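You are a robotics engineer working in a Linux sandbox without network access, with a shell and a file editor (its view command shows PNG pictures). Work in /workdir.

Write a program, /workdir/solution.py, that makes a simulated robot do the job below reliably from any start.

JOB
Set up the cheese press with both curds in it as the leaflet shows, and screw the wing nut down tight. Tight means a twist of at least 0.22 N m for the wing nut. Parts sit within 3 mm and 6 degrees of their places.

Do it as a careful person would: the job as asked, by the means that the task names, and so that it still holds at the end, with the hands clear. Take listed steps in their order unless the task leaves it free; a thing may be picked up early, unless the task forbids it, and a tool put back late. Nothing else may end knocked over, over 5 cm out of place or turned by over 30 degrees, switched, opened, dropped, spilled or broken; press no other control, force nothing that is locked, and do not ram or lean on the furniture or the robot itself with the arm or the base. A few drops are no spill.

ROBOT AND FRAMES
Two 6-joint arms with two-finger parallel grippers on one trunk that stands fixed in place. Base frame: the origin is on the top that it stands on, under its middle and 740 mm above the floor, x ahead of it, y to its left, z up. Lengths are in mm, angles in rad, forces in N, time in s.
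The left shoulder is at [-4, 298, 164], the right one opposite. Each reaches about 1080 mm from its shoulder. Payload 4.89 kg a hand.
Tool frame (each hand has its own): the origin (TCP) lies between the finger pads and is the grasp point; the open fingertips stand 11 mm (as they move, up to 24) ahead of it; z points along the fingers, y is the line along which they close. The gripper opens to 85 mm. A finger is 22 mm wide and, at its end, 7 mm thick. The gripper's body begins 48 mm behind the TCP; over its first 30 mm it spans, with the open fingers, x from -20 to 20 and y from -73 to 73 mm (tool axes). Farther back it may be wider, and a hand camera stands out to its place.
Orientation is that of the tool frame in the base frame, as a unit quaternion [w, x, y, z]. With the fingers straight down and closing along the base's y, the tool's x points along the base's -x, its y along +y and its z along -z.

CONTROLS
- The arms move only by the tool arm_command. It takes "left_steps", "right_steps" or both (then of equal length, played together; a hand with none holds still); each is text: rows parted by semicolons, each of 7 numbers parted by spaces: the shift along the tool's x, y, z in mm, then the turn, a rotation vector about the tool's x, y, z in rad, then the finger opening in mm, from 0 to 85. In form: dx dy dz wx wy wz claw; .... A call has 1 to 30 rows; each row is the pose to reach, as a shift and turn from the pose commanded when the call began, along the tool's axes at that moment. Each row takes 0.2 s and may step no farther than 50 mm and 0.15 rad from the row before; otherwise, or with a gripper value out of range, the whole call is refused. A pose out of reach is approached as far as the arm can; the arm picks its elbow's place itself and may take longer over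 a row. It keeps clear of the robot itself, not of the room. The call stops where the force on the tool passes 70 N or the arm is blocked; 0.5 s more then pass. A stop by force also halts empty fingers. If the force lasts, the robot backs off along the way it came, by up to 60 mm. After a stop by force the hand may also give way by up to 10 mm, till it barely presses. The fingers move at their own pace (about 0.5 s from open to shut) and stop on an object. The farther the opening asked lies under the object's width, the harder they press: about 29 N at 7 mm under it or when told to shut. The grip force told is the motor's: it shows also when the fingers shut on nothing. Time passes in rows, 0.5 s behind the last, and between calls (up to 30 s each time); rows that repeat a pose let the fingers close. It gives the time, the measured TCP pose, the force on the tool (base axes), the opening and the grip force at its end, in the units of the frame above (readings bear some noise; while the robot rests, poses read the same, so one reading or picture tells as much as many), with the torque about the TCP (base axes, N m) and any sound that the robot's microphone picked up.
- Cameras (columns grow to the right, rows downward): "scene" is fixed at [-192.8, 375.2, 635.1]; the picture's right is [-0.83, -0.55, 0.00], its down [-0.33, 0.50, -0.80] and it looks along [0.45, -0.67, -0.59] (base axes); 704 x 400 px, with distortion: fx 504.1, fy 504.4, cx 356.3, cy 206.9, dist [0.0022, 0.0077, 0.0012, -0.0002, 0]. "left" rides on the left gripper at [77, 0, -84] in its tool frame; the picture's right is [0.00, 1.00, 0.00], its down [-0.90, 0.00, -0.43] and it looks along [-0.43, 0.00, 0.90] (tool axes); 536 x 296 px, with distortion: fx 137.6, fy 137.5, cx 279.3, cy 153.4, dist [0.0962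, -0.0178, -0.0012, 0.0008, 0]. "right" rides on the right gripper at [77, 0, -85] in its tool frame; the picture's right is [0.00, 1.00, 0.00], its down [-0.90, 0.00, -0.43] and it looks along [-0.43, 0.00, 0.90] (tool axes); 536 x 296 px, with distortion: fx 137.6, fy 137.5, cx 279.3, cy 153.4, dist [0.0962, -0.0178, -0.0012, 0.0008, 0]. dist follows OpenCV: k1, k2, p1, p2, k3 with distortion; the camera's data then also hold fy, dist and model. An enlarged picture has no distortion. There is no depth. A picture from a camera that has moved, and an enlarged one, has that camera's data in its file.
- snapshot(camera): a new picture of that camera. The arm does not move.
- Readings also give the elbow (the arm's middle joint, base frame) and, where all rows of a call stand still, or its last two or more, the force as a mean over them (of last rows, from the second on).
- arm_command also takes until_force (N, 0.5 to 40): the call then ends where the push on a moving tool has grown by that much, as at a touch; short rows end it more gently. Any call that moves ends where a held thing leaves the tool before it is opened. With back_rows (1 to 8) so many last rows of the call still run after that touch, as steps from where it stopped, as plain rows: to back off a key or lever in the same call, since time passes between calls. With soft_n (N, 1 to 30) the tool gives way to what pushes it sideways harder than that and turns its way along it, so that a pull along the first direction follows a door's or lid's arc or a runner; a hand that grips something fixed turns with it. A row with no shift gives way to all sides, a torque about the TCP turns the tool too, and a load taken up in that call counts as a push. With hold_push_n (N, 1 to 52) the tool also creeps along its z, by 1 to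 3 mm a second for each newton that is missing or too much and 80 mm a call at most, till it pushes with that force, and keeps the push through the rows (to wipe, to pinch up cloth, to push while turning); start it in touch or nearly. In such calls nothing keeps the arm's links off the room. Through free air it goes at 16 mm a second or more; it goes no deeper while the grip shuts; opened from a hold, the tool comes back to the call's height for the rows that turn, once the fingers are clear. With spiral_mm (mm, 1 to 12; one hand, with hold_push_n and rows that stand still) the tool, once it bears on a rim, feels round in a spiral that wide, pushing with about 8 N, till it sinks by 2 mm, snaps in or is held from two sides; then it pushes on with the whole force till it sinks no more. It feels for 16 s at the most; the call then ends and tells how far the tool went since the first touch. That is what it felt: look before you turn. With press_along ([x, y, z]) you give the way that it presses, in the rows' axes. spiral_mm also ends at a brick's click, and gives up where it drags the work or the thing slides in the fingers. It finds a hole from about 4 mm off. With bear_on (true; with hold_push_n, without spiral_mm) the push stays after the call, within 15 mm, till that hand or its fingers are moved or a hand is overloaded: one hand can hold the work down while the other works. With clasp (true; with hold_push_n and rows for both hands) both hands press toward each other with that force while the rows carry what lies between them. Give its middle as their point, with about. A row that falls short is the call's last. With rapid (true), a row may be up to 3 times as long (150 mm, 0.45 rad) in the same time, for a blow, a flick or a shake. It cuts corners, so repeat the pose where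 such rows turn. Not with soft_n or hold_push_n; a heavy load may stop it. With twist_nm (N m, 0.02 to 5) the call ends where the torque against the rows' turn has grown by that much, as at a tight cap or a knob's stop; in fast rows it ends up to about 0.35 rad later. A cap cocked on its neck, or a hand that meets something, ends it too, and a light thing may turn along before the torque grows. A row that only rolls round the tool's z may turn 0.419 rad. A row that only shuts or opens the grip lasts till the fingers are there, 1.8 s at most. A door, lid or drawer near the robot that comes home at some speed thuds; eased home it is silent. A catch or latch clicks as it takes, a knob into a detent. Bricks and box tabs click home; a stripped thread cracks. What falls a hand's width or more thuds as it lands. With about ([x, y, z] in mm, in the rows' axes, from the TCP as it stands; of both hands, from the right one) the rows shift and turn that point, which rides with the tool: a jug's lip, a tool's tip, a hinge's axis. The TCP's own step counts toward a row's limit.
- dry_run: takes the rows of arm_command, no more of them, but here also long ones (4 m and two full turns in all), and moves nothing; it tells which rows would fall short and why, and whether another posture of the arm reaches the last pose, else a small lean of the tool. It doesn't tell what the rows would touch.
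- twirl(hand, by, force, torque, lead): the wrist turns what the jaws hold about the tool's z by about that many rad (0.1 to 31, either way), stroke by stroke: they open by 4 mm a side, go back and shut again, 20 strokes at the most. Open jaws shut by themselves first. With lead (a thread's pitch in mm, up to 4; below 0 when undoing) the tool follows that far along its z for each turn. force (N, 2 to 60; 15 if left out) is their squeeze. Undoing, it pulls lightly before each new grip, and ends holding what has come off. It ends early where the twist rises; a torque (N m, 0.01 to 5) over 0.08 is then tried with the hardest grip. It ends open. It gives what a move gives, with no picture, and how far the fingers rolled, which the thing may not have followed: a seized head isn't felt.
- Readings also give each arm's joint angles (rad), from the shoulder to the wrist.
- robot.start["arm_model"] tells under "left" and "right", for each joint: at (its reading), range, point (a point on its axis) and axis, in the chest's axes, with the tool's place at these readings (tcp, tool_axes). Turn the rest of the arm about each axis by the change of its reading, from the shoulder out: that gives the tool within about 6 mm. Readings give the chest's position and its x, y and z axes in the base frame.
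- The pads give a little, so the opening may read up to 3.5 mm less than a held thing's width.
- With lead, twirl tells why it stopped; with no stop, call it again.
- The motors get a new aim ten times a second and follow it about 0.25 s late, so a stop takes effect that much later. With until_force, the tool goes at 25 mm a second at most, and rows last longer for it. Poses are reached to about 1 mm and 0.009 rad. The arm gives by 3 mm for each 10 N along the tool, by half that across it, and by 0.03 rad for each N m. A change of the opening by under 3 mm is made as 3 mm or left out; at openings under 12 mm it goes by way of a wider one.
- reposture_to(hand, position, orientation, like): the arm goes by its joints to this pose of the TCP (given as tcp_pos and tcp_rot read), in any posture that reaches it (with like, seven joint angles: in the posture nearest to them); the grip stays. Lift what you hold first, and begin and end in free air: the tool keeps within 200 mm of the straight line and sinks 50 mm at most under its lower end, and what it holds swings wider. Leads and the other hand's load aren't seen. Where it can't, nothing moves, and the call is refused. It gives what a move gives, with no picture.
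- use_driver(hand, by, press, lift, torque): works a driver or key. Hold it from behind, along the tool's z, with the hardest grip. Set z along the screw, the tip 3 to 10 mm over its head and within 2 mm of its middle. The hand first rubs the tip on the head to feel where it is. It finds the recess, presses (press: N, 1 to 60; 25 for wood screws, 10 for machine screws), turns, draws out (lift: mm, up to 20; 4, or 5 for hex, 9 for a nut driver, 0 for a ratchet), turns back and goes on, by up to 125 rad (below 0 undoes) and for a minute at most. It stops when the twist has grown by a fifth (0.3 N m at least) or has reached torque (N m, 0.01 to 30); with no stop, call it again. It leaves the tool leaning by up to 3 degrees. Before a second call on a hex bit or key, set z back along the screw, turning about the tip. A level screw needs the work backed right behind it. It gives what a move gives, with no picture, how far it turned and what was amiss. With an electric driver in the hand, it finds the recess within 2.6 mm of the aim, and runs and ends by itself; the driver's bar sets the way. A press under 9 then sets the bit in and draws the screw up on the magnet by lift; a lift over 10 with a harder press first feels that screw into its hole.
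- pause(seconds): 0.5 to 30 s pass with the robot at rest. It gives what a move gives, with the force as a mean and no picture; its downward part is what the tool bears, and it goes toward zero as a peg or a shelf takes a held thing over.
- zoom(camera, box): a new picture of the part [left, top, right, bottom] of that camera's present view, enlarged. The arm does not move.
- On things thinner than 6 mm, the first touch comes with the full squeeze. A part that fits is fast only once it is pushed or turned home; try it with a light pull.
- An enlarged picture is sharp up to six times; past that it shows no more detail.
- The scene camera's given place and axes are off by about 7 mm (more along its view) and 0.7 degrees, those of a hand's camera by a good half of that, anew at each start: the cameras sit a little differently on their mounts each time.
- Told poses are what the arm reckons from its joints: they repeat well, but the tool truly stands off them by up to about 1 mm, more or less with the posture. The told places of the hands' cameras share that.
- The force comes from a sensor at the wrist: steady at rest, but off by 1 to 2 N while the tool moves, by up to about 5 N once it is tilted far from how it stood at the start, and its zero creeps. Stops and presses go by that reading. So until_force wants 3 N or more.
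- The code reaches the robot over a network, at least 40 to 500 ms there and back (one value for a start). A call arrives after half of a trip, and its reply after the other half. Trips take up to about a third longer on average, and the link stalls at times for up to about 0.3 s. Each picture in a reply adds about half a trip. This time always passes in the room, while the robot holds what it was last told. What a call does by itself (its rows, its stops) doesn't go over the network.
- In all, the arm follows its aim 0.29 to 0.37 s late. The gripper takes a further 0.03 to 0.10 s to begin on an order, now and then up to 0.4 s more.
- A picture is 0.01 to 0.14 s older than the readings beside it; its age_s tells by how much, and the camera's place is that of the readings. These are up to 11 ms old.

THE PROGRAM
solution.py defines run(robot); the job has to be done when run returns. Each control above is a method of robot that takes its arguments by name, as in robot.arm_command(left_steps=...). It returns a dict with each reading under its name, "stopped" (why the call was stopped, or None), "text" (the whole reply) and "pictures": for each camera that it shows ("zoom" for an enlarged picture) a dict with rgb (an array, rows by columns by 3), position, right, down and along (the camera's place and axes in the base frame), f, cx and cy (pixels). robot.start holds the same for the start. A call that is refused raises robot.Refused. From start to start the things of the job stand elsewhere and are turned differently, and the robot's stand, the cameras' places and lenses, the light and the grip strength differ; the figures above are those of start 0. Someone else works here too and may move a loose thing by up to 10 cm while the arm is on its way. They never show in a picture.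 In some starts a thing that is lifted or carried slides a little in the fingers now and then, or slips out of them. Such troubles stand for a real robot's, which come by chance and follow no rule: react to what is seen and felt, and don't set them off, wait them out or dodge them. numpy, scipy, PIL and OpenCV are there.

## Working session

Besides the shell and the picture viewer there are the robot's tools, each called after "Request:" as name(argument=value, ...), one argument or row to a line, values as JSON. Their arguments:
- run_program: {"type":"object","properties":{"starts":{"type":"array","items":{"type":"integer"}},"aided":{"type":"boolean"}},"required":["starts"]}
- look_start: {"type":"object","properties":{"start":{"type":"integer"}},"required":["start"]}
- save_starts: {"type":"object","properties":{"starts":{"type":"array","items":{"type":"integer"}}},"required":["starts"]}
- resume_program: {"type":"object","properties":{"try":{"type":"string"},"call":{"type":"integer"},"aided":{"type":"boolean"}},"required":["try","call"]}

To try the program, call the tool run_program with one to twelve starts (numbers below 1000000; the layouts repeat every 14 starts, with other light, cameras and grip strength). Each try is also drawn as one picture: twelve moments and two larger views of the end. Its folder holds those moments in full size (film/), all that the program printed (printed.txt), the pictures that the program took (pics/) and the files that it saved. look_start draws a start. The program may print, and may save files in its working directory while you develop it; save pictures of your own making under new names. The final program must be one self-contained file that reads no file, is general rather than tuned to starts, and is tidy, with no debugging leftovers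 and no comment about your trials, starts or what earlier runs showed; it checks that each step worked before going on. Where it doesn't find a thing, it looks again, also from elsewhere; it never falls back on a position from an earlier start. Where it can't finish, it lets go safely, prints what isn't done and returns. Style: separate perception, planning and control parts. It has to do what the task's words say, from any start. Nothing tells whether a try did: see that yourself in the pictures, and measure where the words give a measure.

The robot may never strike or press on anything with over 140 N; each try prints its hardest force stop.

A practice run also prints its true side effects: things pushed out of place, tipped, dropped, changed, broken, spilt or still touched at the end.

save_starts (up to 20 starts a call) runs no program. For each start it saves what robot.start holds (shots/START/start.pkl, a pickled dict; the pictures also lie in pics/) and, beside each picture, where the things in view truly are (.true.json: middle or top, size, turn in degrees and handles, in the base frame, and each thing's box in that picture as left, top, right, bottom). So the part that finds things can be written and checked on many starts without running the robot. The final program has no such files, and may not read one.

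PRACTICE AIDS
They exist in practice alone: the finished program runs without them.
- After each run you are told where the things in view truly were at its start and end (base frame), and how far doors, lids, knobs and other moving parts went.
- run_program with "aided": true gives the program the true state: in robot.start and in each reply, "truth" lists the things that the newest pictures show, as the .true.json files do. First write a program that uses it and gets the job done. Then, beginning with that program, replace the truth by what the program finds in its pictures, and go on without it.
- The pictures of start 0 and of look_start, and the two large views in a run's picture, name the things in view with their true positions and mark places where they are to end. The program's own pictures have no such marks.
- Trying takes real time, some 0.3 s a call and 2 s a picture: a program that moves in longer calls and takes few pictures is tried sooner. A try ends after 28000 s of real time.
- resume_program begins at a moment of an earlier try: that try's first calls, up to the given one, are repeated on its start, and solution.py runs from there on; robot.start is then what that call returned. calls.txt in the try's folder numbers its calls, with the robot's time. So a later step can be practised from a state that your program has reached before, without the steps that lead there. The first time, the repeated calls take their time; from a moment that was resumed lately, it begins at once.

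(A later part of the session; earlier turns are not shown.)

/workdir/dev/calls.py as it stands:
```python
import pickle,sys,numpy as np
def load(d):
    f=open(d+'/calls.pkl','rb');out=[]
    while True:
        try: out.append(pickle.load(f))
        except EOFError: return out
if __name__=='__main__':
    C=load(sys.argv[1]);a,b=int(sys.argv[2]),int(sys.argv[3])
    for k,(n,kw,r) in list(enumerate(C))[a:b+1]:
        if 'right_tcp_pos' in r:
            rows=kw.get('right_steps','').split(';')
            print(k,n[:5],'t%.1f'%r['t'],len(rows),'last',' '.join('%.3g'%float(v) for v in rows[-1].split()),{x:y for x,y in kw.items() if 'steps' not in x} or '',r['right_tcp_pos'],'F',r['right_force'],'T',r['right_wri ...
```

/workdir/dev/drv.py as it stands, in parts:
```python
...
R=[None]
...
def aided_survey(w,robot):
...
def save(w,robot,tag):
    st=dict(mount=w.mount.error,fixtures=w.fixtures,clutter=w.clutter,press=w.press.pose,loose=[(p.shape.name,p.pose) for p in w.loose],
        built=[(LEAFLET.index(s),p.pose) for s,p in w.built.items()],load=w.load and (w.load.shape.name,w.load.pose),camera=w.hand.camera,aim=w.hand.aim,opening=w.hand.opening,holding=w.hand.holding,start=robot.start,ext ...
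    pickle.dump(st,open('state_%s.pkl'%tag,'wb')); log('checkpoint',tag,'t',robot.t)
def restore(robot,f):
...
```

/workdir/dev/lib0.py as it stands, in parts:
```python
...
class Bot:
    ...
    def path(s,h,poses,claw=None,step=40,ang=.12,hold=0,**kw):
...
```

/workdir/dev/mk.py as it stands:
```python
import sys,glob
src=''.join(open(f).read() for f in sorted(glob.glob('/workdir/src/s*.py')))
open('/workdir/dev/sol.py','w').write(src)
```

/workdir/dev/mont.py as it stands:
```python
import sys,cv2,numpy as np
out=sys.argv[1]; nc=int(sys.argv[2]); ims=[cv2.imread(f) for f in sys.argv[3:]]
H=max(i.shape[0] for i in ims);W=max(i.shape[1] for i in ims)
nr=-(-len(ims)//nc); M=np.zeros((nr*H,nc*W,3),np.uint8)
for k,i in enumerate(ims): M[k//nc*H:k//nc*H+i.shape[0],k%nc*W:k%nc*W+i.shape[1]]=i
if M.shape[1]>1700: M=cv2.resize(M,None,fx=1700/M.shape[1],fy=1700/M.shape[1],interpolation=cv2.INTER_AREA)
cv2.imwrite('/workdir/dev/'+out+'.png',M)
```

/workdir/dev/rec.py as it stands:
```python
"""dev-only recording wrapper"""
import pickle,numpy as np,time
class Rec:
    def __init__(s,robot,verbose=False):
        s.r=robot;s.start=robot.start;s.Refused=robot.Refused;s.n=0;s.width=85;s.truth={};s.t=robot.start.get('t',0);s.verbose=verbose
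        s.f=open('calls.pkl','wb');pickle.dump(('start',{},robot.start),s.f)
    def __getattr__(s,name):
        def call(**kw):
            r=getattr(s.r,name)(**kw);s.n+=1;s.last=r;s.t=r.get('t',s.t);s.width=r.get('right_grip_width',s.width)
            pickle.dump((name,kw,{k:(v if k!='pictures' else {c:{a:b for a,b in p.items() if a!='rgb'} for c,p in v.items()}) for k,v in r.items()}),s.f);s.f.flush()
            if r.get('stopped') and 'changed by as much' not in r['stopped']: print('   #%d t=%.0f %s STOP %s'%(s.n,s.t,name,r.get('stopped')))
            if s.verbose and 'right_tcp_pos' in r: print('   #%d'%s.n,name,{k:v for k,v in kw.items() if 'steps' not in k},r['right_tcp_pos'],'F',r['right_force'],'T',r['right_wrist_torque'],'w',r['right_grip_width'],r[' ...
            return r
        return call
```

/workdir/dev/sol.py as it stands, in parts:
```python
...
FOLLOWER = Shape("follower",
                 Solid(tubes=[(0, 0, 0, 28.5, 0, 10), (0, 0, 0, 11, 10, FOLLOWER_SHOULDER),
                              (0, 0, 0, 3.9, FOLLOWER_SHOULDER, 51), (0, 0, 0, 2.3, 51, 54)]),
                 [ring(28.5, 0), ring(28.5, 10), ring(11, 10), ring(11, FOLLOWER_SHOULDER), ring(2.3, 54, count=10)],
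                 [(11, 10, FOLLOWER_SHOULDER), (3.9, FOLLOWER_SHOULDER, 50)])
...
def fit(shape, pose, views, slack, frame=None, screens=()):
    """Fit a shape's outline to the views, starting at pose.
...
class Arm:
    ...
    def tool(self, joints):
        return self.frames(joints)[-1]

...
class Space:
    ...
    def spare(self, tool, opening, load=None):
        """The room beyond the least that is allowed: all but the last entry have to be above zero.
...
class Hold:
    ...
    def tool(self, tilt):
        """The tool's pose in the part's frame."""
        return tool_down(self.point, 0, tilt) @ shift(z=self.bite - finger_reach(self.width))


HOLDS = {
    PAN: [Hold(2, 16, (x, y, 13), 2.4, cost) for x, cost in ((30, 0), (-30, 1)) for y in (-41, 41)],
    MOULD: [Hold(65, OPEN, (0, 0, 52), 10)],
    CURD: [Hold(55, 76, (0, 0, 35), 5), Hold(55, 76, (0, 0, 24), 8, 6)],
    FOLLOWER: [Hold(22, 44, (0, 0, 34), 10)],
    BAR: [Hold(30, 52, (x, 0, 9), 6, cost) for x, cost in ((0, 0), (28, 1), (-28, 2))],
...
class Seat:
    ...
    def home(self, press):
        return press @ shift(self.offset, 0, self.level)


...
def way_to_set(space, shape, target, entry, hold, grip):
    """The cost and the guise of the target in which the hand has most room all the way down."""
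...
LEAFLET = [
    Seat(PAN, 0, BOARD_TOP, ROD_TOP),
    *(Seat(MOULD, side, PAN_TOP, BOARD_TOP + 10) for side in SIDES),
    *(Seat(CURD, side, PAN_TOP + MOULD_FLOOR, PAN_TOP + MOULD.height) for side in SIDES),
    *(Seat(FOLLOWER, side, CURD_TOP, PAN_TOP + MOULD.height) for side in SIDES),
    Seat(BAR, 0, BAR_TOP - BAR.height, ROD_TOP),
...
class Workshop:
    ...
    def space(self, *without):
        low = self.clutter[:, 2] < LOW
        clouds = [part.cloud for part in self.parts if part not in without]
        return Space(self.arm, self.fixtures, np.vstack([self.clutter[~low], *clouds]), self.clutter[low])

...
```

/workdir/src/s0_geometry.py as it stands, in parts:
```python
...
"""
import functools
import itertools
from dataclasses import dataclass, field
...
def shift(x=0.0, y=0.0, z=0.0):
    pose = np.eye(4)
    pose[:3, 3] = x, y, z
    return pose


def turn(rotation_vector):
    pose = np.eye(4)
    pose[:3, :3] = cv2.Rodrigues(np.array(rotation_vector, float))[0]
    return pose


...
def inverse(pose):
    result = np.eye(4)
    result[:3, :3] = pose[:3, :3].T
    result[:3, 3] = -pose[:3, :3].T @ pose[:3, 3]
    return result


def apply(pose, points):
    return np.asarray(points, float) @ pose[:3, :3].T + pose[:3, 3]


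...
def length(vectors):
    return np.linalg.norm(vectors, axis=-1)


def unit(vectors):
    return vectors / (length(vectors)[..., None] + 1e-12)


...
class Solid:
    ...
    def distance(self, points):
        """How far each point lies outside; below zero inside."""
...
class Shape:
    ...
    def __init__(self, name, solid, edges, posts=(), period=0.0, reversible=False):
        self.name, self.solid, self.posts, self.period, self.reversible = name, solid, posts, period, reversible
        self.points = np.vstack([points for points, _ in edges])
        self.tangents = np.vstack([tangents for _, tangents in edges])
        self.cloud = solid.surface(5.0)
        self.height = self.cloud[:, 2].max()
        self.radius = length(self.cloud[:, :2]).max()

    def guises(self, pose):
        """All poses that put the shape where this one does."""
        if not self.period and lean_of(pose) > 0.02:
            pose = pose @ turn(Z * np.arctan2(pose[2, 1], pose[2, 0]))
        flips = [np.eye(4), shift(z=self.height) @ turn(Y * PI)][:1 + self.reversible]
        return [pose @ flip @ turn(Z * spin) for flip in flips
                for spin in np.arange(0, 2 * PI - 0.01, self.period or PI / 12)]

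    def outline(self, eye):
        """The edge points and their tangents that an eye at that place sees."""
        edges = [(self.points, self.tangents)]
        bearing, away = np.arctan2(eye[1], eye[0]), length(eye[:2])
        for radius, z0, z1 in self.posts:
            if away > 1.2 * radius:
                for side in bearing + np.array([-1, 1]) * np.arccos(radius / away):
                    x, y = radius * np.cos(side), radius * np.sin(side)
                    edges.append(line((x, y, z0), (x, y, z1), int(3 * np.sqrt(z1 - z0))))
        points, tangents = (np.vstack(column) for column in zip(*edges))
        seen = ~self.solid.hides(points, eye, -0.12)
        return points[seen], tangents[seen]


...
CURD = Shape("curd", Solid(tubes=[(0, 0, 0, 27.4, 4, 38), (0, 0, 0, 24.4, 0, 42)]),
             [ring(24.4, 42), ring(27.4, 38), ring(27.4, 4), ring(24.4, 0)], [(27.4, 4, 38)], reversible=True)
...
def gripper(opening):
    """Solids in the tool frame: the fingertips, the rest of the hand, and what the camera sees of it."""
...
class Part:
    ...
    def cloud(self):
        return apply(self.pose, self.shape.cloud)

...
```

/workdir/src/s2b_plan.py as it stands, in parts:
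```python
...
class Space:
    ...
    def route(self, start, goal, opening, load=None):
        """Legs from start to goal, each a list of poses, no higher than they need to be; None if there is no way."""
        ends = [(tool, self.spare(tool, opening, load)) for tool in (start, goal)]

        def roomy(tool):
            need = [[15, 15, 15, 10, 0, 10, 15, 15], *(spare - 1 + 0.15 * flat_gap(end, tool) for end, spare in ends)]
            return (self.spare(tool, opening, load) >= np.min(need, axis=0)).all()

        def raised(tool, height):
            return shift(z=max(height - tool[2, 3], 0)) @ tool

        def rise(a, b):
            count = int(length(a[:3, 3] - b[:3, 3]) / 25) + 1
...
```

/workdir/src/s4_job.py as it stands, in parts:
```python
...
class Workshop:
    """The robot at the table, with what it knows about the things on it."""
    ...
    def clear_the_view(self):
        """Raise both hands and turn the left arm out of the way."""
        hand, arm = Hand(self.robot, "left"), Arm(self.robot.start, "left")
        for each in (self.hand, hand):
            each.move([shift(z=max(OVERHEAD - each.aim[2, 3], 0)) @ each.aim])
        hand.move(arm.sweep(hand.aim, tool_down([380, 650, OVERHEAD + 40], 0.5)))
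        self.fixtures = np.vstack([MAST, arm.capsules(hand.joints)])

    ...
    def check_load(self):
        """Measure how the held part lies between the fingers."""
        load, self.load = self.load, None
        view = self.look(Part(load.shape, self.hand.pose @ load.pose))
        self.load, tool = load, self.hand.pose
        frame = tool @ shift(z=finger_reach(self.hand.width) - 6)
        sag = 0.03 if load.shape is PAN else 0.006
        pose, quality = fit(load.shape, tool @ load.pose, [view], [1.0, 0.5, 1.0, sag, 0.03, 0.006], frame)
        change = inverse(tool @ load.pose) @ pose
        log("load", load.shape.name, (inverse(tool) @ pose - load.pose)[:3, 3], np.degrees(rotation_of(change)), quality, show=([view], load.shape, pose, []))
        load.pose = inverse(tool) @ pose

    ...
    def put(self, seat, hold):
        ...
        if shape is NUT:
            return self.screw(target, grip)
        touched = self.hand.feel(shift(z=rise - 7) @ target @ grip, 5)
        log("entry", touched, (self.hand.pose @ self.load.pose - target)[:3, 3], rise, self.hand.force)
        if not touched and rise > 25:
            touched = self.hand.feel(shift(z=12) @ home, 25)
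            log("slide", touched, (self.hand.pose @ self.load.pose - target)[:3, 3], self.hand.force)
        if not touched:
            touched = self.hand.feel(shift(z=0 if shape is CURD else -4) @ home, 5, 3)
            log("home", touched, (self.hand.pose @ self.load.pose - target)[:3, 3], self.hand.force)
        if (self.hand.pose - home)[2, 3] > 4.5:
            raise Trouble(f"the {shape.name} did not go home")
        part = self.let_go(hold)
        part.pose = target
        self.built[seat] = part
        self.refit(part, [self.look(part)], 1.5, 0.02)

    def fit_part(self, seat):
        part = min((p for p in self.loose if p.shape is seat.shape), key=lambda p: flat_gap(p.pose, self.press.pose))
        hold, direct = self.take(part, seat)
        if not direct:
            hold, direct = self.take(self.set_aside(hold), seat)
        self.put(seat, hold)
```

View /workdir/dev/a.png

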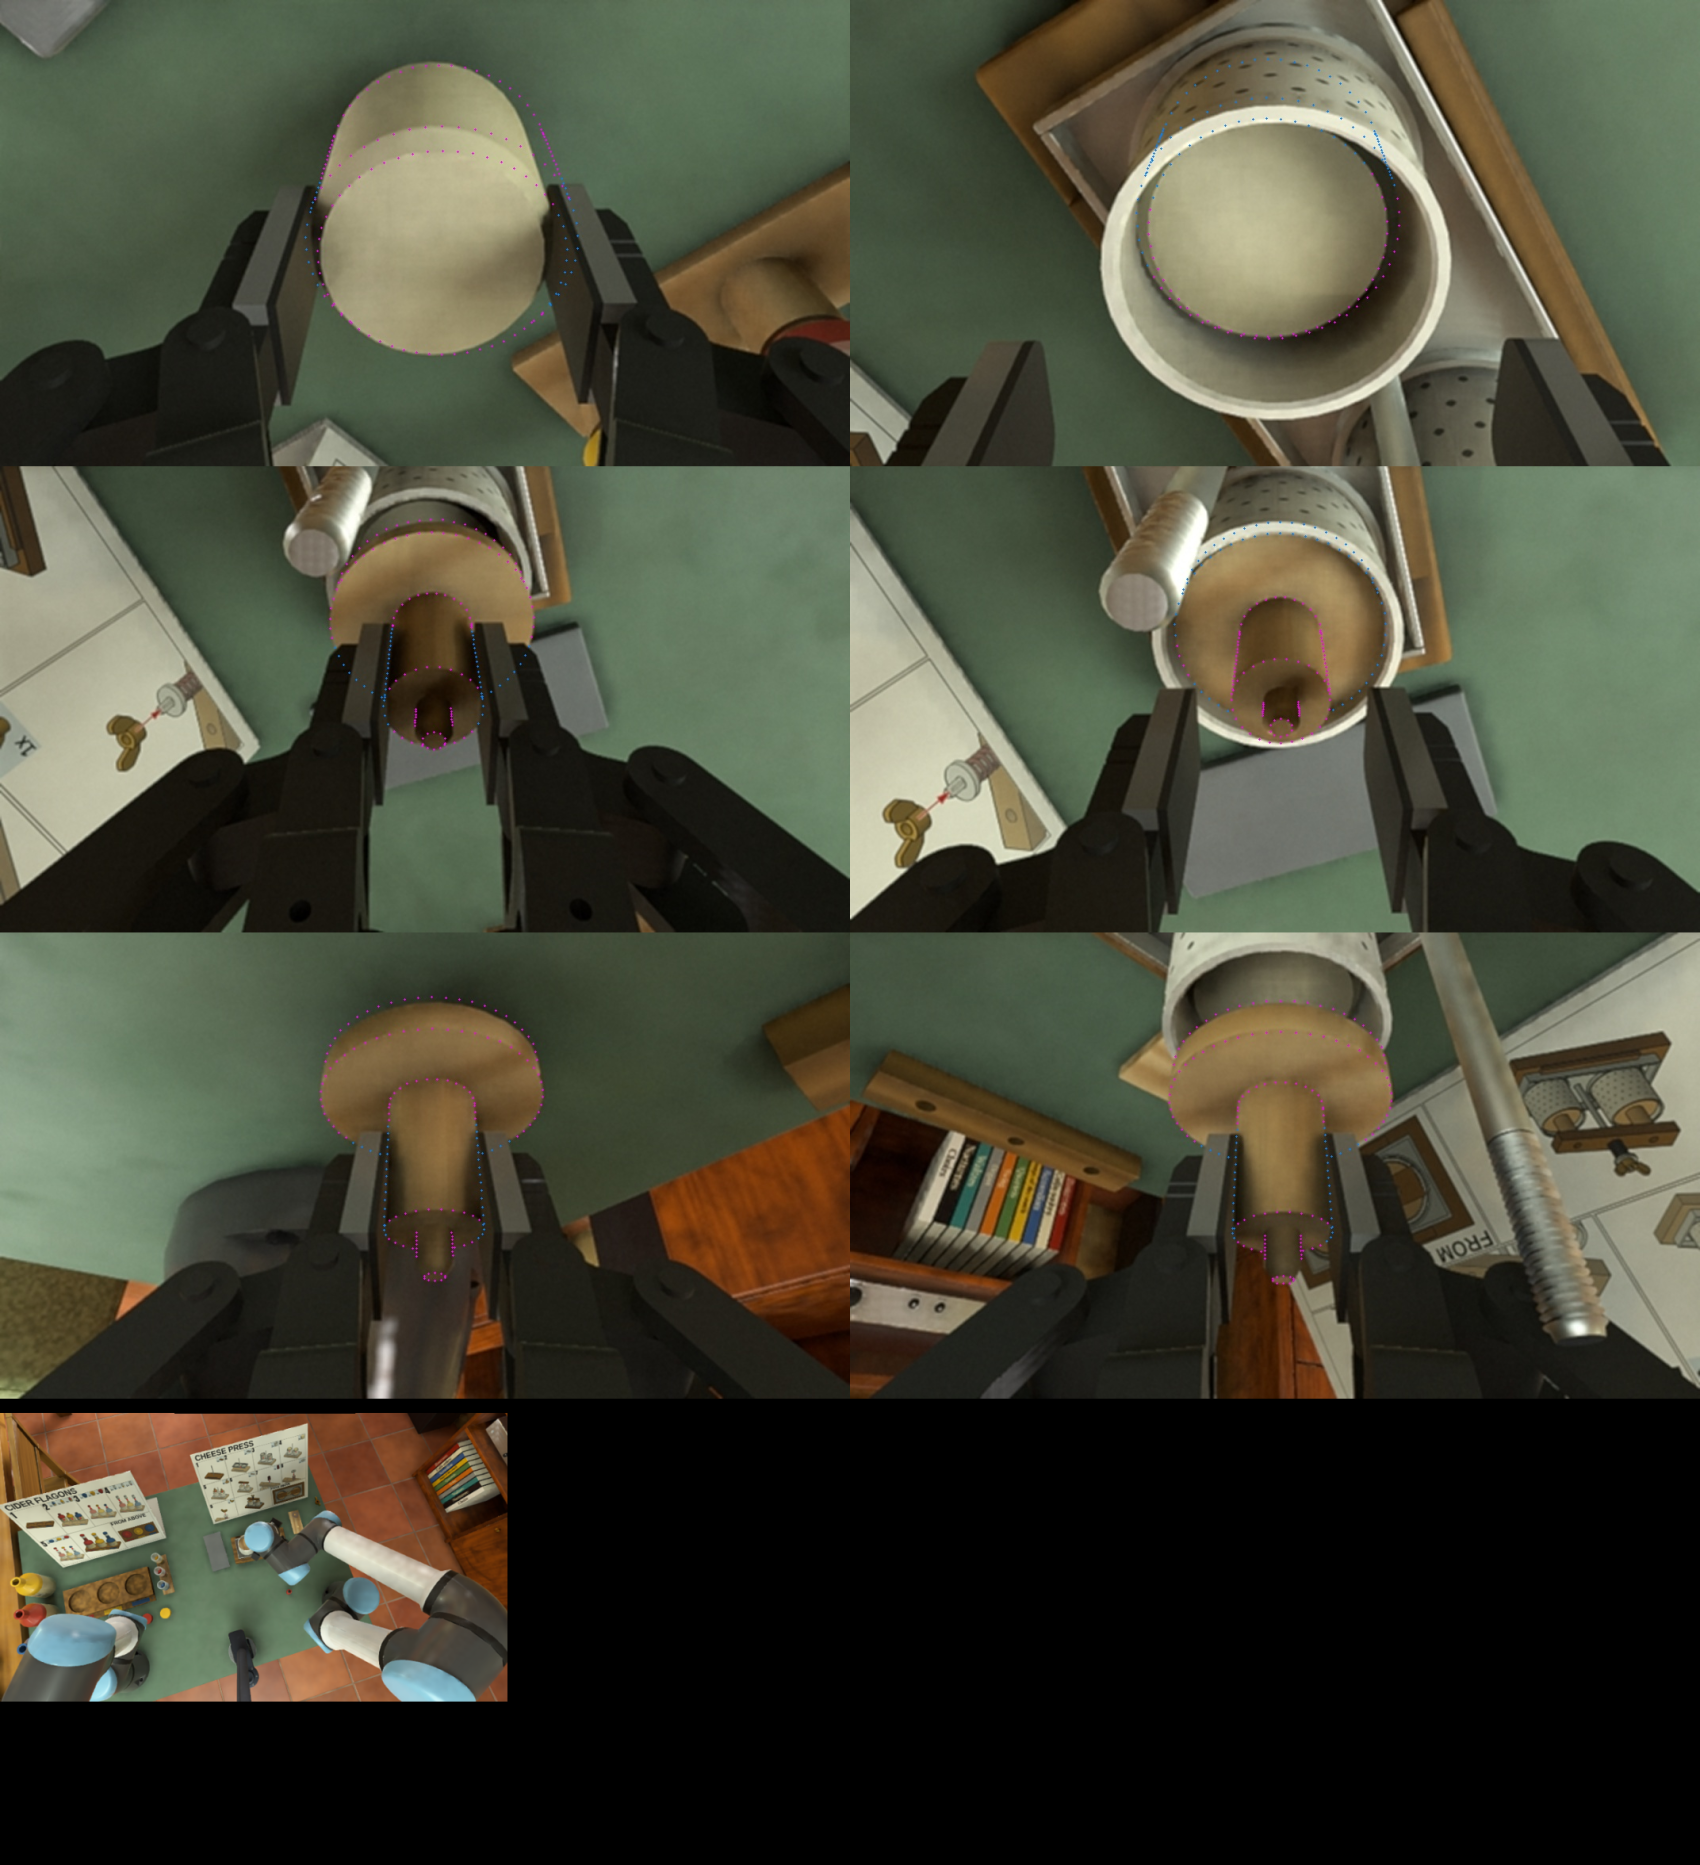

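```bash
cd /workdir/dev; cat > t8.py <<'E'
from viz import *
from calls import load
C=load('../runs/014_start9')
def P(r):
    w,x,y,z=r['right_tcp_rot'];return shift(*r['right_tcp_pos'])@turn(Rotation.from_quat([x,y,z,w]).as_rotvec())
for k in (80,82):
    r=C[k][2];T=P(r);tip=apply(inverse(T),[366.3,-182,180]);F=np.array(r['right_force'])+[0,0,.8]
    print(tip,'F tool',F@T[:3,:3],'pred T',np.cross(np.array([366.3,-182,180])-T[:3,3],F)/1000,r['right_wrist_torque'],gripper(22)[1].distance(tip[None]),gripper(34)[1].distance(tip[None]))
E
python3 t8.py; cat geo2.py | head -40; ls ../runs/00[234]*/
```

```text
[ 15.8   37.44 -38.04] F tool [-10.7   -1.66  -4.25] pred T [ 0.6   0.03 -0.23] [0.6, 0.0, -0.18] [-1.56] [-0.59]
[ 15.28  37.68 -43.17] F tool [-18.83  -3.11  -9.39] pred T [ 1.2   0.05 -0.37] [1.16, 0.01, -0.37] [-4.72] [-4.72]
from geo import *
def circ(x,y,z,r,n=48):
    a=np.arange(n)*2*np.pi/n; return np.c_[x+r*np.cos(a),y+r*np.sin(a),z+0*a],np.c_[-np.sin(a),np.cos(a),0*a]
def seg(p,q,n=16):
    p=np.array(p,float);q=np.array(q,float);t=(np.arange(n)+.5)/n; return p+t[:,None]*(q-p),np.tile((q-p)/np.linalg.norm(q-p),(n,1))
def rect(a,b,z,x=0,y=0):
    c=[(x+a,y+b,z),(x-a,y+b,z),(x-a,y-b,z),(x+a,y-b,z)]; return [seg(c[i-1],c[i]) for i in range(4)]
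def near(c,C,x=0,y=0,s=1):
    P,T=c; d=(P[:,:2]-[x,y])@(C[:2]-[x,y])/np.linalg.norm(C[:2]-[x,y])/np.linalg.norm(P[0,:2]-[x,y]); 
    Q=P.copy(); Q[s*d<.3]=np.nan; return Q,T
def post(x,y,r,z0,z1,C):
    d=C[:2]-[x,y];L=np.linalg.norm(d)
    if L<1.5*r: return [(np.full((16,3),np.nan),np.ones((16,3)))]*2
    a=np.arctan2(d[1],d[0]);b=np.arccos(r/L); return [seg((x+r*np.cos(t),y+r*np.sin(t),z0),(x+r*np.cos(t),y+r*np.sin(t),z1)) for t in(a-b,a+b)]
def facing(a,b,z,C):
    out=[]
    for (P,T),n,d in zip(rect(a,b,z),[(1,0),(0,1),(-1,0),(0,-1)],[a,b,a,b]):
        out.append((P if np.dot(n,C[:2])>d+10 else P*np.nan,T))
    return out
M={}
M['nut']=dict(v=['nut1','nut2','rod1'],p=dict(x=480,y=-476,a=8,R=9,r=4.2,h=12),f=lambda g,C:[circ(0,0,g['h'],g['R']),circ(0,0,g['h'],g['r']),near(circ(0,0,0,g['R']),C)],fix=['a'])
M['wash']=dict(v=['wash1','blk1','rod1'],p=dict(x=448,y=-362,a=0,R=14,r=4.5,h=24,h0=20),f=lambda g,C:[circ(0,0,g['h'],g['R']),circ(0,0,g['h'],g['r']),near(circ(0,0,g['h0'],g['R']),C)],fix=['a'])
M['blk']=dict(v=['wash1','blk1','rod1'],p=dict(x=422,y=-360,a=-5,A=50,B=22,h=8),f=lambda g,C:rect(g['A'],g['B'],g['h'])+facing(g['A'],g['B'],0,C),fix=[])
M['bar']=dict(v=['bar1','rod1'],p=dict(x=346,y=-463,a=173,A=80,B=15,h=16,r=4.7,r2=5.3,d=51),f=lambda g,C:rect(g['A'],g['B'],g['h'])+facing(g['A'],g['B'],0,C)+[circ(0,0,g['h'],g['r']),circ(g['d'],0,g['h'],g['r2']),circ(-g['d'],0,g['h'],g['r2'])],fix=[])
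M['fol']=dict(v=['fol1','fol2','rod1'],p=dict(x=319,y=-381,a=0,R=28.5,h=10,R2=11,h2=44,r=4,r3=2.3,h3=54),f=lambda g,C:[circ(0,0,g['h'],g['R']),near(circ(0,0,0,g['R']),C),circ(0,0,g['h2'],g['R2']),circ(0,0,g['h3'],g['r3'])]+post(0,0,g['R2'],g['h'],g['h2'],C)+post(0,0,g['r'],g['h2'],g['h2']+6,C),fix=['a'])
M['pan']=dict(v=['pan1','pan2','spr1'],p=dict(x=230,y=-200,a=-92,A=94,B=42,h=16,t=2,r=5,fl=2,d=51,R=36,hr=7,R2=33),f=lambda g,C:rect(g['A'],g['B'],g['h'])+rect(g['A']-g['t'],g['B']-g['t'],g['h'])+[circ(0,0,g['fl'],g['r'])]+[circ(s*g['d'],0,g['hr'],g['R']) for s in(1,-1)],fix=['R2'])
M['mld']=dict(v=['mld1','mld2'],p=dict(x=268,y=84,a=0,R=32.5,r=29.5,h=62,fl=3),f=lambda g,C:[circ(0,0,g['h'],g['R']),circ(0,0,g['h'],g['r']),near(circ(0,0,g['fl'],g['r']),C,s=-1)]+post(0,0,g['R'],0,62,C),fix=['a'])
M['crd']=dict(v=['crd1'],p=dict(x=247,y=-32,a=0,R=27.5,r=24.5,h=42,h1=38,R0=26),f=lambda g,C:[circ(0,0,g['h'],g['r']),near(circ(0,0,g['h1'],g['R']),C),near(circ(0,0,0,g['R0']),C)]+post(0,0,g['R'],5,36,C),fix=['a','h'])
M['base']=dict(v=['base1','base2','rod1','rod2'],p=dict(x=367,y=-182,a=-95,A=110,B=55,h=20,r=4,rt=3.2,ht=180),f=lambda g,C:rect(g['A'],g['B'],g['h'])+[circ(0,0,g['ht'],g['rt']),near(circ(0,0,g['h'],g['r']),C)]+post(0,0,g['r'],25,150,C)+post(0,0,g['r'],155,178,C),fix=[])
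M['spr']=dict(v=['spr1','pan2'],p=dict(x=153,y=-234,a=0,R=10,r=6,h=29),f=lambda g,C:[circ(0,0,g['h'],g['R']),circ(0,0,g['h'],g['r'])]+post(0,0,g['R'],2,28,C),fix=['a'])
V={n:load(n) for m in M.values() for n in m['v']}
keys=[(k,q) for k,m in M.items() for q in m['p'] if q not in m['fix']]
x0=np.r_[[-1,1.4,-.2,-6,1.4,4],[M[k]['p'][q] for k,q in keys]]
def pts(x):
    out=[]
    for k,m in M.items():
        g=dict(m['p']); g.update({q:x[6+i] for i,(kk,q) in enumerate(keys) if kk==k})
        R=rv([0,0,np.radians(g['a'])]);t=np.array([g['x'],g['y'],0])
        for n in m['v']:
            e=m['f'](g,R.T@(V[n]['position']-t)); P=np.vstack([a for a,b in e])@R.T+t;T=np.vstack([b for a,b in e])@R.T
../runs/002_start1/:
base.png
calls.txt
film
film.png
leaf.png
leaf1.png
leaf2.png
leaf3.png
leaf4.png
pan.png
pics
printed.txt
solution.py

../runs/003_start9/:
bar.pkl
bar.png
base.pkl
base.png
calls.txt
film
film.png
fol.pkl
fol.png
log.pkl
pan.pkl
pan.png
pics
printed.txt
solution.py
top.pkl
top.png
topz.pkl
topz.png
wash.pkl
wash.png

../runs/004_start9/:
bar1.pkl
bar1.png
bar1_w.pkl
bar1_w.png
base1.pkl
base1.png
base2.pkl
base2.png
blk1.pkl
blk1.png
blk1_w.pkl
blk1_w.png
cal0.pkl
cal0.png
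cal1.pkl
cal1.png
cal2.pkl
cal2.png
cal3.pkl
cal3.png
cal4.pkl
cal4.png
cal5.pkl
cal5.png
cal6.pkl
cal6.png
calls.txt
closed.pkl
closed.png
crd1.pkl
crd1.png
crd1_w.pkl
crd1_w.png
film
film.png
fol1.pkl
fol1.png
fol1_w.pkl
fol1_w.png
fol2.pkl
fol2.png
fol2_w.pkl
fol2_w.png
g1.pkl
g1.png
g2.pkl
g2.png
g3.pkl
g3.png
g4.pkl
g4.png
g5.pkl
g5.png
log.pkl
mld1.pkl
mld1.png
mld1_w.pkl
mld1_w.png
mld2.pkl
mld2.png
mld2_w.pkl
mld2_w.png
nut1.pkl
nut1.png
nut1_w.pkl
nut1_w.png
nut2.pkl
nut2.png
nut2_w.pkl
nut2_w.png
pan1.pkl
pan1.png
pan1_w.pkl
pan1_w.png
pan2.pkl
pan2.png
pan2_w.pkl
pan2_w.png
pics
printed.txt
rod1.pkl
rod1.png
rod1_w.pkl
rod1_w.png
rod2.pkl
rod2.png
rod2_w.pkl
rod2_w.png
solution.py
spr1.pkl
spr1.png
spr1_w.pkl
spr1_w.png
wash1.pkl
wash1.png
wash1_w.pkl
wash1_w.png
```

```bash
cd /workdir/dev; cat > t9.py <<'E'
from drv import *
class Fake:
    def __init__(s,st): s.start=st
def offline(f):
    st=pickle.load(open(f,'rb'));r=Fake(st['start']);R[0]=r;r.n=0
    return restore(r,f)
if __name__=='__main__':
    w=offline('../runs/014_start9/state_5.pkl');seat=LEAFLET[6];hold=HOLDS[FOLLOWER][0]
    grip=hold.tool(-.45);sp=w.space()
    for tilt in (.45,-.45):
        grip=hold.tool(tilt)
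        c,t=way_to_set(sp,FOLLOWER,seat.home(w.press.pose),seat.entry,hold,grip);print(c)
        if t is not None:
            for dz in (0,13,27,30,35): T=shift(z=dz)@t@grip;print(dz,T[:3,3],apply(inverse(T),[366.3,-182,180]),sp.spare(T,34))
E
python3 t9.py
```

```text
1.0110446568641551
0 [ 367.04 -125.4   119.82] [-64.89 -36.82 -35.49] [  5.22  14.12  93.77  87.   181.89 166.52  30.    30.  ]
13 [ 367.04 -125.4   132.82] [-59.24 -36.82 -23.78] [  5.28  22.76 106.77  87.   185.9  170.86  30.    30.  ]
27 [ 367.04 -125.4   146.82] [-53.15 -36.82 -11.18] [  7.73  25.5  120.77  87.   190.37 175.88  30.    30.  ]
30 [ 367.04 -125.4   149.82] [-51.85 -36.82  -8.48] [  9.88  25.5  123.77  87.   191.35 176.83  30.    30.  ]
35 [ 367.04 -125.4   154.82] [-49.67 -36.82  -3.98] [ 14.13  25.5  128.77  87.   192.98 178.5   30.    30.  ]
1.010528500754277
0 [ 367.04 -125.4   119.82] [ 64.89  36.82 -35.49] [  5.22  14.12  93.77  87.   181.89 201.66  30.    30.  ]
13 [ 367.04 -125.4   132.82] [ 59.24  36.82 -23.78] [  5.28  22.76 106.77  87.   185.9  206.25  30.    30.  ]
27 [ 367.04 -125.4   146.82] [ 53.15  36.82 -11.18] [  7.73  25.5  120.77  87.   190.37 209.03  30.    30.  ]
30 [ 367.04 -125.4   149.82] [51.85 36.82 -8.48] [  9.88  25.5  123.77  87.   191.35 209.63  30.    30.  ]
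35 [ 367.04 -125.4   154.82] [49.67 36.82 -3.98] [ 14.13  25.5  128.77  87.   192.98 210.63  30.    30.  ]
```

```bash
cd /workdir; python3 - <<'E'
def sub(f,a,b,n=1):
    s=open(f).read(); assert a in s,(f,a); open(f,'w').write(s.replace(a,b,n))
g='src/s0_geometry.py'
sub(g,"import functools\n","import copy\nimport functools\n")
sub(g,'''        self.radius = length(self.cloud[:, :2]).max()
''','''        self.radius = length(self.cloud[:, :2]).max()
        self.scale = np.ones(3)

    def squeezed(self, width):
        """The same shape, with its outline pressed to that width along y."""
        shape = copy.copy(self)
        shape.scale = np.array([1, width / (2 * self.radius), 1])
        return shape
''')
sub(g,"        edges = [(self.points, self.tangents)]\n","        edges, eye = [(self.points, self.tangents)], eye / self.scale\n")
sub(g,"return points[seen], tangents[seen]","return points[seen] * self.scale, unit(tangents[seen] * self.scale)")
p='src/s2b_plan.py'
sub(p,'''        def roomy(''','''        if ends[1][1][:-1].min() < -3.5:
            return None

        def roomy(''')
sub(p,"for tool in (start, goal)]\n\n        if","for tool in (start, goal)]\n        if")
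j='src/s4_job.py'
sub(j,"        pose, quality = fit(load.shape, tool @ load.pose,","        shape = CURD.squeezed(self.hand.width) if load.shape is CURD else load.shape\n        pose, quality = fit(shape, tool @ load.pose,")
sub(j,"show=([view], load.shape, pose, [])","show=([view], shape, pose, [])")
sub(j,"        part.pose = target\n","        part.pose = target @ inverse(guise)\n")
sub(j,"shift(z=0 if shape is CURD else -4) @ home","shift(z=0 if shape in (CURD, FOLLOWER) else -3) @ home")
E
python3 dev/mk.py
cat > solution.py <<'E'
import sys; sys.path.insert(0,'/workdir/dev')
from drv import *
def run(robot):
    robot=R[0]=Rec(robot,verbose=False)
    w=Workshop(robot); w.clear_the_view(); aided_survey(w,robot); save(w,robot,'survey')
    for k,seat in enumerate(LEAFLET[:-1]):
        w.fit_part(seat); save(w,robot,k)
E
```

```text
(no output)
```

Request:
run_program(
  starts=[11],
  aided=true,
)

```text
start 11: the program crashed; ended at 109 s after 56 calls; force stops 0; side effects: press pan is still touched; picture: runs/015_start11/film.png
truly, at the start (base frame, mm): press base middle [412.0, -184.0, 90.0], turned -86.0 degrees; whey pan middle [121.0, -120.0, 8.0], turned -4.0 degrees; cheese mould middle [210.0, 130.0, 31.0], turned 47.0 degrees; cheese mould middle [348.0, 107.0, 31.0], turned -87.0 degrees; curd middle [433.0, 86.0, 21.0], turned -108.0 degrees; follower middle [239.0, -367.0, 27.0], turned 118.0 degrees; crossbar middle [345.0, -449.0, 8.0], turned 4.0 degrees; spring middle [311.0, -322.0, 15.0], turned 35.0 degrees; washer middle [468.0, -352.0, 22.0], turned -101.0 degrees; wing nut middle [256.0, -261.0, 11.0], turned -117.0 degrees; curd slate middle [398.0, -7.0, 4.0], turned -90.0 degrees; airlock middle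 [423.0, 215.0, 43.0], turned -90.0 degrees; airlock middle [368.0, 215.0, 43.0], turned -90.0 degrees; cheese pressing frame leaflet middle [612.0, -254.0, 133.0], turned -91.0 degrees; airlock stand middle [368.0, 215.0, 15.0], turned -90.0 degrees; cider flagons leaflet middle [612.0, 385.0, 133.0], turned -90.0 degrees
truly, at the end (base frame, mm): press base middle [357.0, -177.0, 90.0], turned -85.0 degrees; whey pan middle [340.0, -224.0, 204.0], turned 94.0 degrees; cheese mould middle [210.0, 130.0, 31.0], turned 47.0 degrees; curd middle [272.0, 25.0, 21.0], turned 179.0 degrees; follower middle [171.0, -251.0, 27.0], turned 47.0 degrees; cheese mould middle [348.0, 107.0, 31.0], turned -87.0 degrees; curd middle [433.0, 86.0, 21.0], turned -108.0 degrees; follower middle [239.0, -367.0, 27.0], turned 118.0 degrees; crossbar middle [345.0, -449.0, 8.0], turned 4.0 degrees; spring middle [311.0, -322.0, 15.0], turned 35.0 degrees; washer middle [468.0, -352.0, 22.0], turned -101.0 degrees; wing nut middle [256.0, -261.0, 11.0], turned -117.0 degrees; cheese pressing frame leaflet middle [612.0, -254.0, 133.0], turned -91.0 degrees; peg block middle [442.0, -348.0, 13.0], turned -11.0 degrees; curd slate middle [398.0, -7.0, 4.0], turned -90.0 degrees; stoneware flagon middle [343.0, 672.0, 68.0], turned -82.0 degrees
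[#43] mount [ 2.76  5.24 -1.91] [ 1.23  0.9  -6.62] 0.51 6 [ 412.29 -185.53  180.6 ] [ 412.47 -184.59   -0.4 ]
[#43] checkpoint survey t 81.20
[#43] grasp Hold(width=2, opening=16, point=(30, -41, 13), bite=2.4, cost=0) 180.00 0.67 True
[#47] refit whey pan 2 [-0.04 -1.06 -1.96] -0.17 0.00 0.74
[#52] load whey pan [ 0.23 -1.84  2.14] [-3.07  0.26  0.09] 0.75
[#56] refit rod 2 [-2.89  0.29  0.16] 0.00 0.00 0.03
Traceback (most recent call last):
  File "solution.py", line 7, in run
    w.fit_part(seat); save(w,robot,k)
    ~~~~~~~~~~^^^^^^
  File "/workdir/dev/sol.py", line 1297, in fit_part
    self.put(seat, hold)
    ~~~~~~~~^^^^^^^^^^^^
  File "/workdir/dev/sol.py", line 1269, in put
    target = self.sight(seat, shift(z=rise + 14) @ target @ inverse(self.load.pose)) @ guise
             ~~~~~~~~~~^^^^^^^^^^^^^^^^^^^^^^^^^^^^^^^^^^^^^^^^^^^^^^^^^^^^^^^^^^^^^
  File "/workdir/dev/sol.py", line 1252, in sight
    self.inspect(tip, tool)
    ~~~~~~~~~~~~^^^^^^^^^^^
  File "/workdir/dev/sol.py", line 1170, in inspect
    self.refit(part, views, 2.5, tilt)
    ~~~~~~~~~~^^^^^^^^^^^^^^^^^^^^^^^^
  File "/workdir/dev/sol.py", line 1161, in refit
    raise Missing(part)
sol.Missing: the rod is not where it was
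```

```bash
cd /workdir; python3 dev/calls.py runs/015_start11 30 56 | cut -c1-190; cd dev; python3 - <<'E'
from calls import load
C=load('../runs/015_start11')
for k,(n,kw,r) in enumerate(C):
    t=[t['centre'][:2] for t in r.get('truth') or [] if t['name']=='press base']
    if t and k>28: print(k,n,t,end='; ')
E
cd ../runs/015_start11; python3 ../../dev/mont.py a 3 pics/03[3-9]_zoom.png pics/04[0-4]_zoom.png pics/05*_zoom.png; ls pics | tr '\n' ' '
```

```text
30 arm_c t57.9 10 last 41.7 148 0.0283 6e-05 -2e-05 -0.873 85  [523.2, -296.1, 379.5] F [-1.1, 0.2, 0.4] T [0.0, -0.16, 0.0] w 85.0 0.0 
32 arm_c t62.2 14 last 152 41.2 140 7e-05 -0.0001 1.33 85  [411.9, -183.9, 239.7] F [-0.1, 0.1, 0.4] T [0.0, -0.02, 0.0] w 85.0 0.1 
34 arm_c t65.8 11 last 15 -17.9 4.68 -0.174 -0.374 -0.861 85  [398.8, -164.3, 234.9] F [-1.4, 0.1, -0.1] T [0.0, -0.18, 0.04] w 85.0 0.0 
36 arm_c t69.5 11 last -47.1 0.00245 22.7 -7e-05 0.9 -7e-05 85  [428.4, -207.9, 232.7] F [0.5, -0.3, -0.1] T [0.05, 0.09, 0.04] w 85.0 0.1 
38 arm_c t74.2 16 last 28.8 69.9 7.37 0.392 -0.392 -1.54 85  [469.9, -145.0, 240.0] F [-0.9, 0.2, 0.4] T [-0.03, -0.13, 0.0] w 85.0 0.1 
40 arm_c t78.0 12 last 70 -0.0312 0.00209 -7e-05 -8e-05 -1.05 85  [411.6, -184.3, 239.6] F [0.4, 1.5, 0.6] T [-0.19, 0.06, 0.01] w 85.0 0.0 
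42 arm_c t81.2 9 last -52.2 30 20.2 0.105 0.391 -0.517 85  [378.1, -134.4, 219.9] F [-1.4, 0.4, -0.4] T [-0.06, -0.2, 0.03] w 85.0 0.0 
44 arm_c t88.7 21 last -165 106 81.5 -0.445 -0.218 2.2 16  [222.7, -93.5, 81.1] F [0.6, 0.8, 1.1] T [-0.09, 0.1, 0.01] w 16.4 0.0 
46 arm_c t91.3 6 last 69.9 -74.9 0.157 -0 0 0.00014 16  [147.9, -163.1, 80.5] F [-0.2, 0.5, -0.2] T [-0.06, -0.01, 0.0] w 16.4 0.0 
48 arm_c t93.9 4 last 0.0495 -1.13 12 0 5e-05 0.00305 16  [148.1, -164.8, 68.7] F [-1.2, 0.4, 0.6] T [-0.05, -0.16, 0.01] w 16.4 0.0 
49 arm_c t96.9 10 last 0.0499 0.13 35.1 0 5e-05 -3e-05 16 {'until_force': 4.0} [147.7, -164.2, 34.1] F [0.3, 0.3, 1.6] T [-0.07, 0.01, 0.01] w 16.4 0.0 stopped in row 10 
50 arm_c t98.5 2 last 0 0 0 0 0 0 0  [147.7, -164.3, 34.2] F [0.2, -0.1, 0.6] T [-0.02, -0.09, -0.02] w 2.8 21.9 
51 arm_c t100.5 5 last 0.00101 0.00277 -15.3 0 0 -0 0  [147.7, -164.4, 49.3] F [-0.6, 0.3, -1.0] T [-0.12, -0.12, 0.0] w 3.1 21.6 
53 arm_c t105.6 17 last -218 93.2 -181 -0.0456 0.0412 -1.71 0  [372.3, -86.9, 229.8] F [-1.1, 0.8, -2.5] T [-0.06, -0.2, 0.01] w 3.1 21.5 
55 arm_c t108.3 6 last 105 0.0314 -0.691 -0.0001 5e-05 -4e-05 0  [379.4, -191.5, 230.1] F [0.4, 1.3, -0.7] T [-0.12, 0.02, 0.02] w 3.1 21.6 
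29 zoom [[412.0, -184.0]]; 30 arm_command [[412.0, -184.0]]; 31 zoom [[412.0, -184.0]]; 32 arm_command [[357.0, -177.0]]; 33 zoom [[357.0, -177.0]]; 34 arm_command [[357.0, -177.0]]; 35 zoom [[357.0, -177.0]]; 36 arm_command [[357.0, -177.0]]; 37 zoom [[357.0, -177.0]]; 38 arm_command [[357.0, -177.0]]; 39 zoom [[357.0, -177.0]]; 40 arm_command [[357.0, -177.0]]; 41 zoom [[357.0, -177.0]]; 42 arm_command [[357.0, -177.0]]; 43 zoom [[357.0, -177.0]]; 44 arm_command [[357.0, -177.0]]; 45 zoom [[357.0, -177.0]]; 46 arm_command [[357.0, -177.0]]; 47 zoom [[357.0, -177.0]]; 48 arm_command [[357.0, -177.0]]; 49 arm_command [[357.0, -177.0]]; 50 arm_command [[357.0, -177.0]]; 51 arm_command [[357.0, -177.0]]; 52 zoom [[357.0, -177.0]]; 53 arm_command [[357.0, -177.0]]; 54 zoom [[357.0, -177.0]]; 55 arm_command [[357.0, -177.0]]; 56 zoom [[357.0, -177.0]]; 000_left.json 000_left.png 000_right.json 000_right.png 000_scene.json 000_scene.png 007_zoom.json 007_zoom.png 009_zoom.json 009_zoom.png 012_zoom.json 012_zoom.png 014_zoom.json 014_zoom.png 017_zoom.json 017_zoom.png 019_zoom.json 019_zoom.png 022_zoom.json 022_zoom.png 024_zoom.json 024_zoom.png 027_zoom.json 027_zoom.png 029_zoom.json 029_zoom.png 032_zoom.json 032_zoom.png 034_zoom.json 034_zoom.png 037_zoom.json 037_zoom.png 039_zoom.json 039_zoom.png 042_zoom.json 042_zoom.png 044_zoom.json 044_zoom.png 047_zoom.json 047_zoom.png 049_zoom.json 049_zoom.png 052_zoom.json 052_zoom.png 054_zoom.json 054_zoom.png 057_zoom.json 057_zoom.png 059_zoom.json 059_zoom.png 066_zoom.json 066_zoom.png 068_zoom.json 068_zoom.png 071_zoom.json 071_zoom.png 
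```

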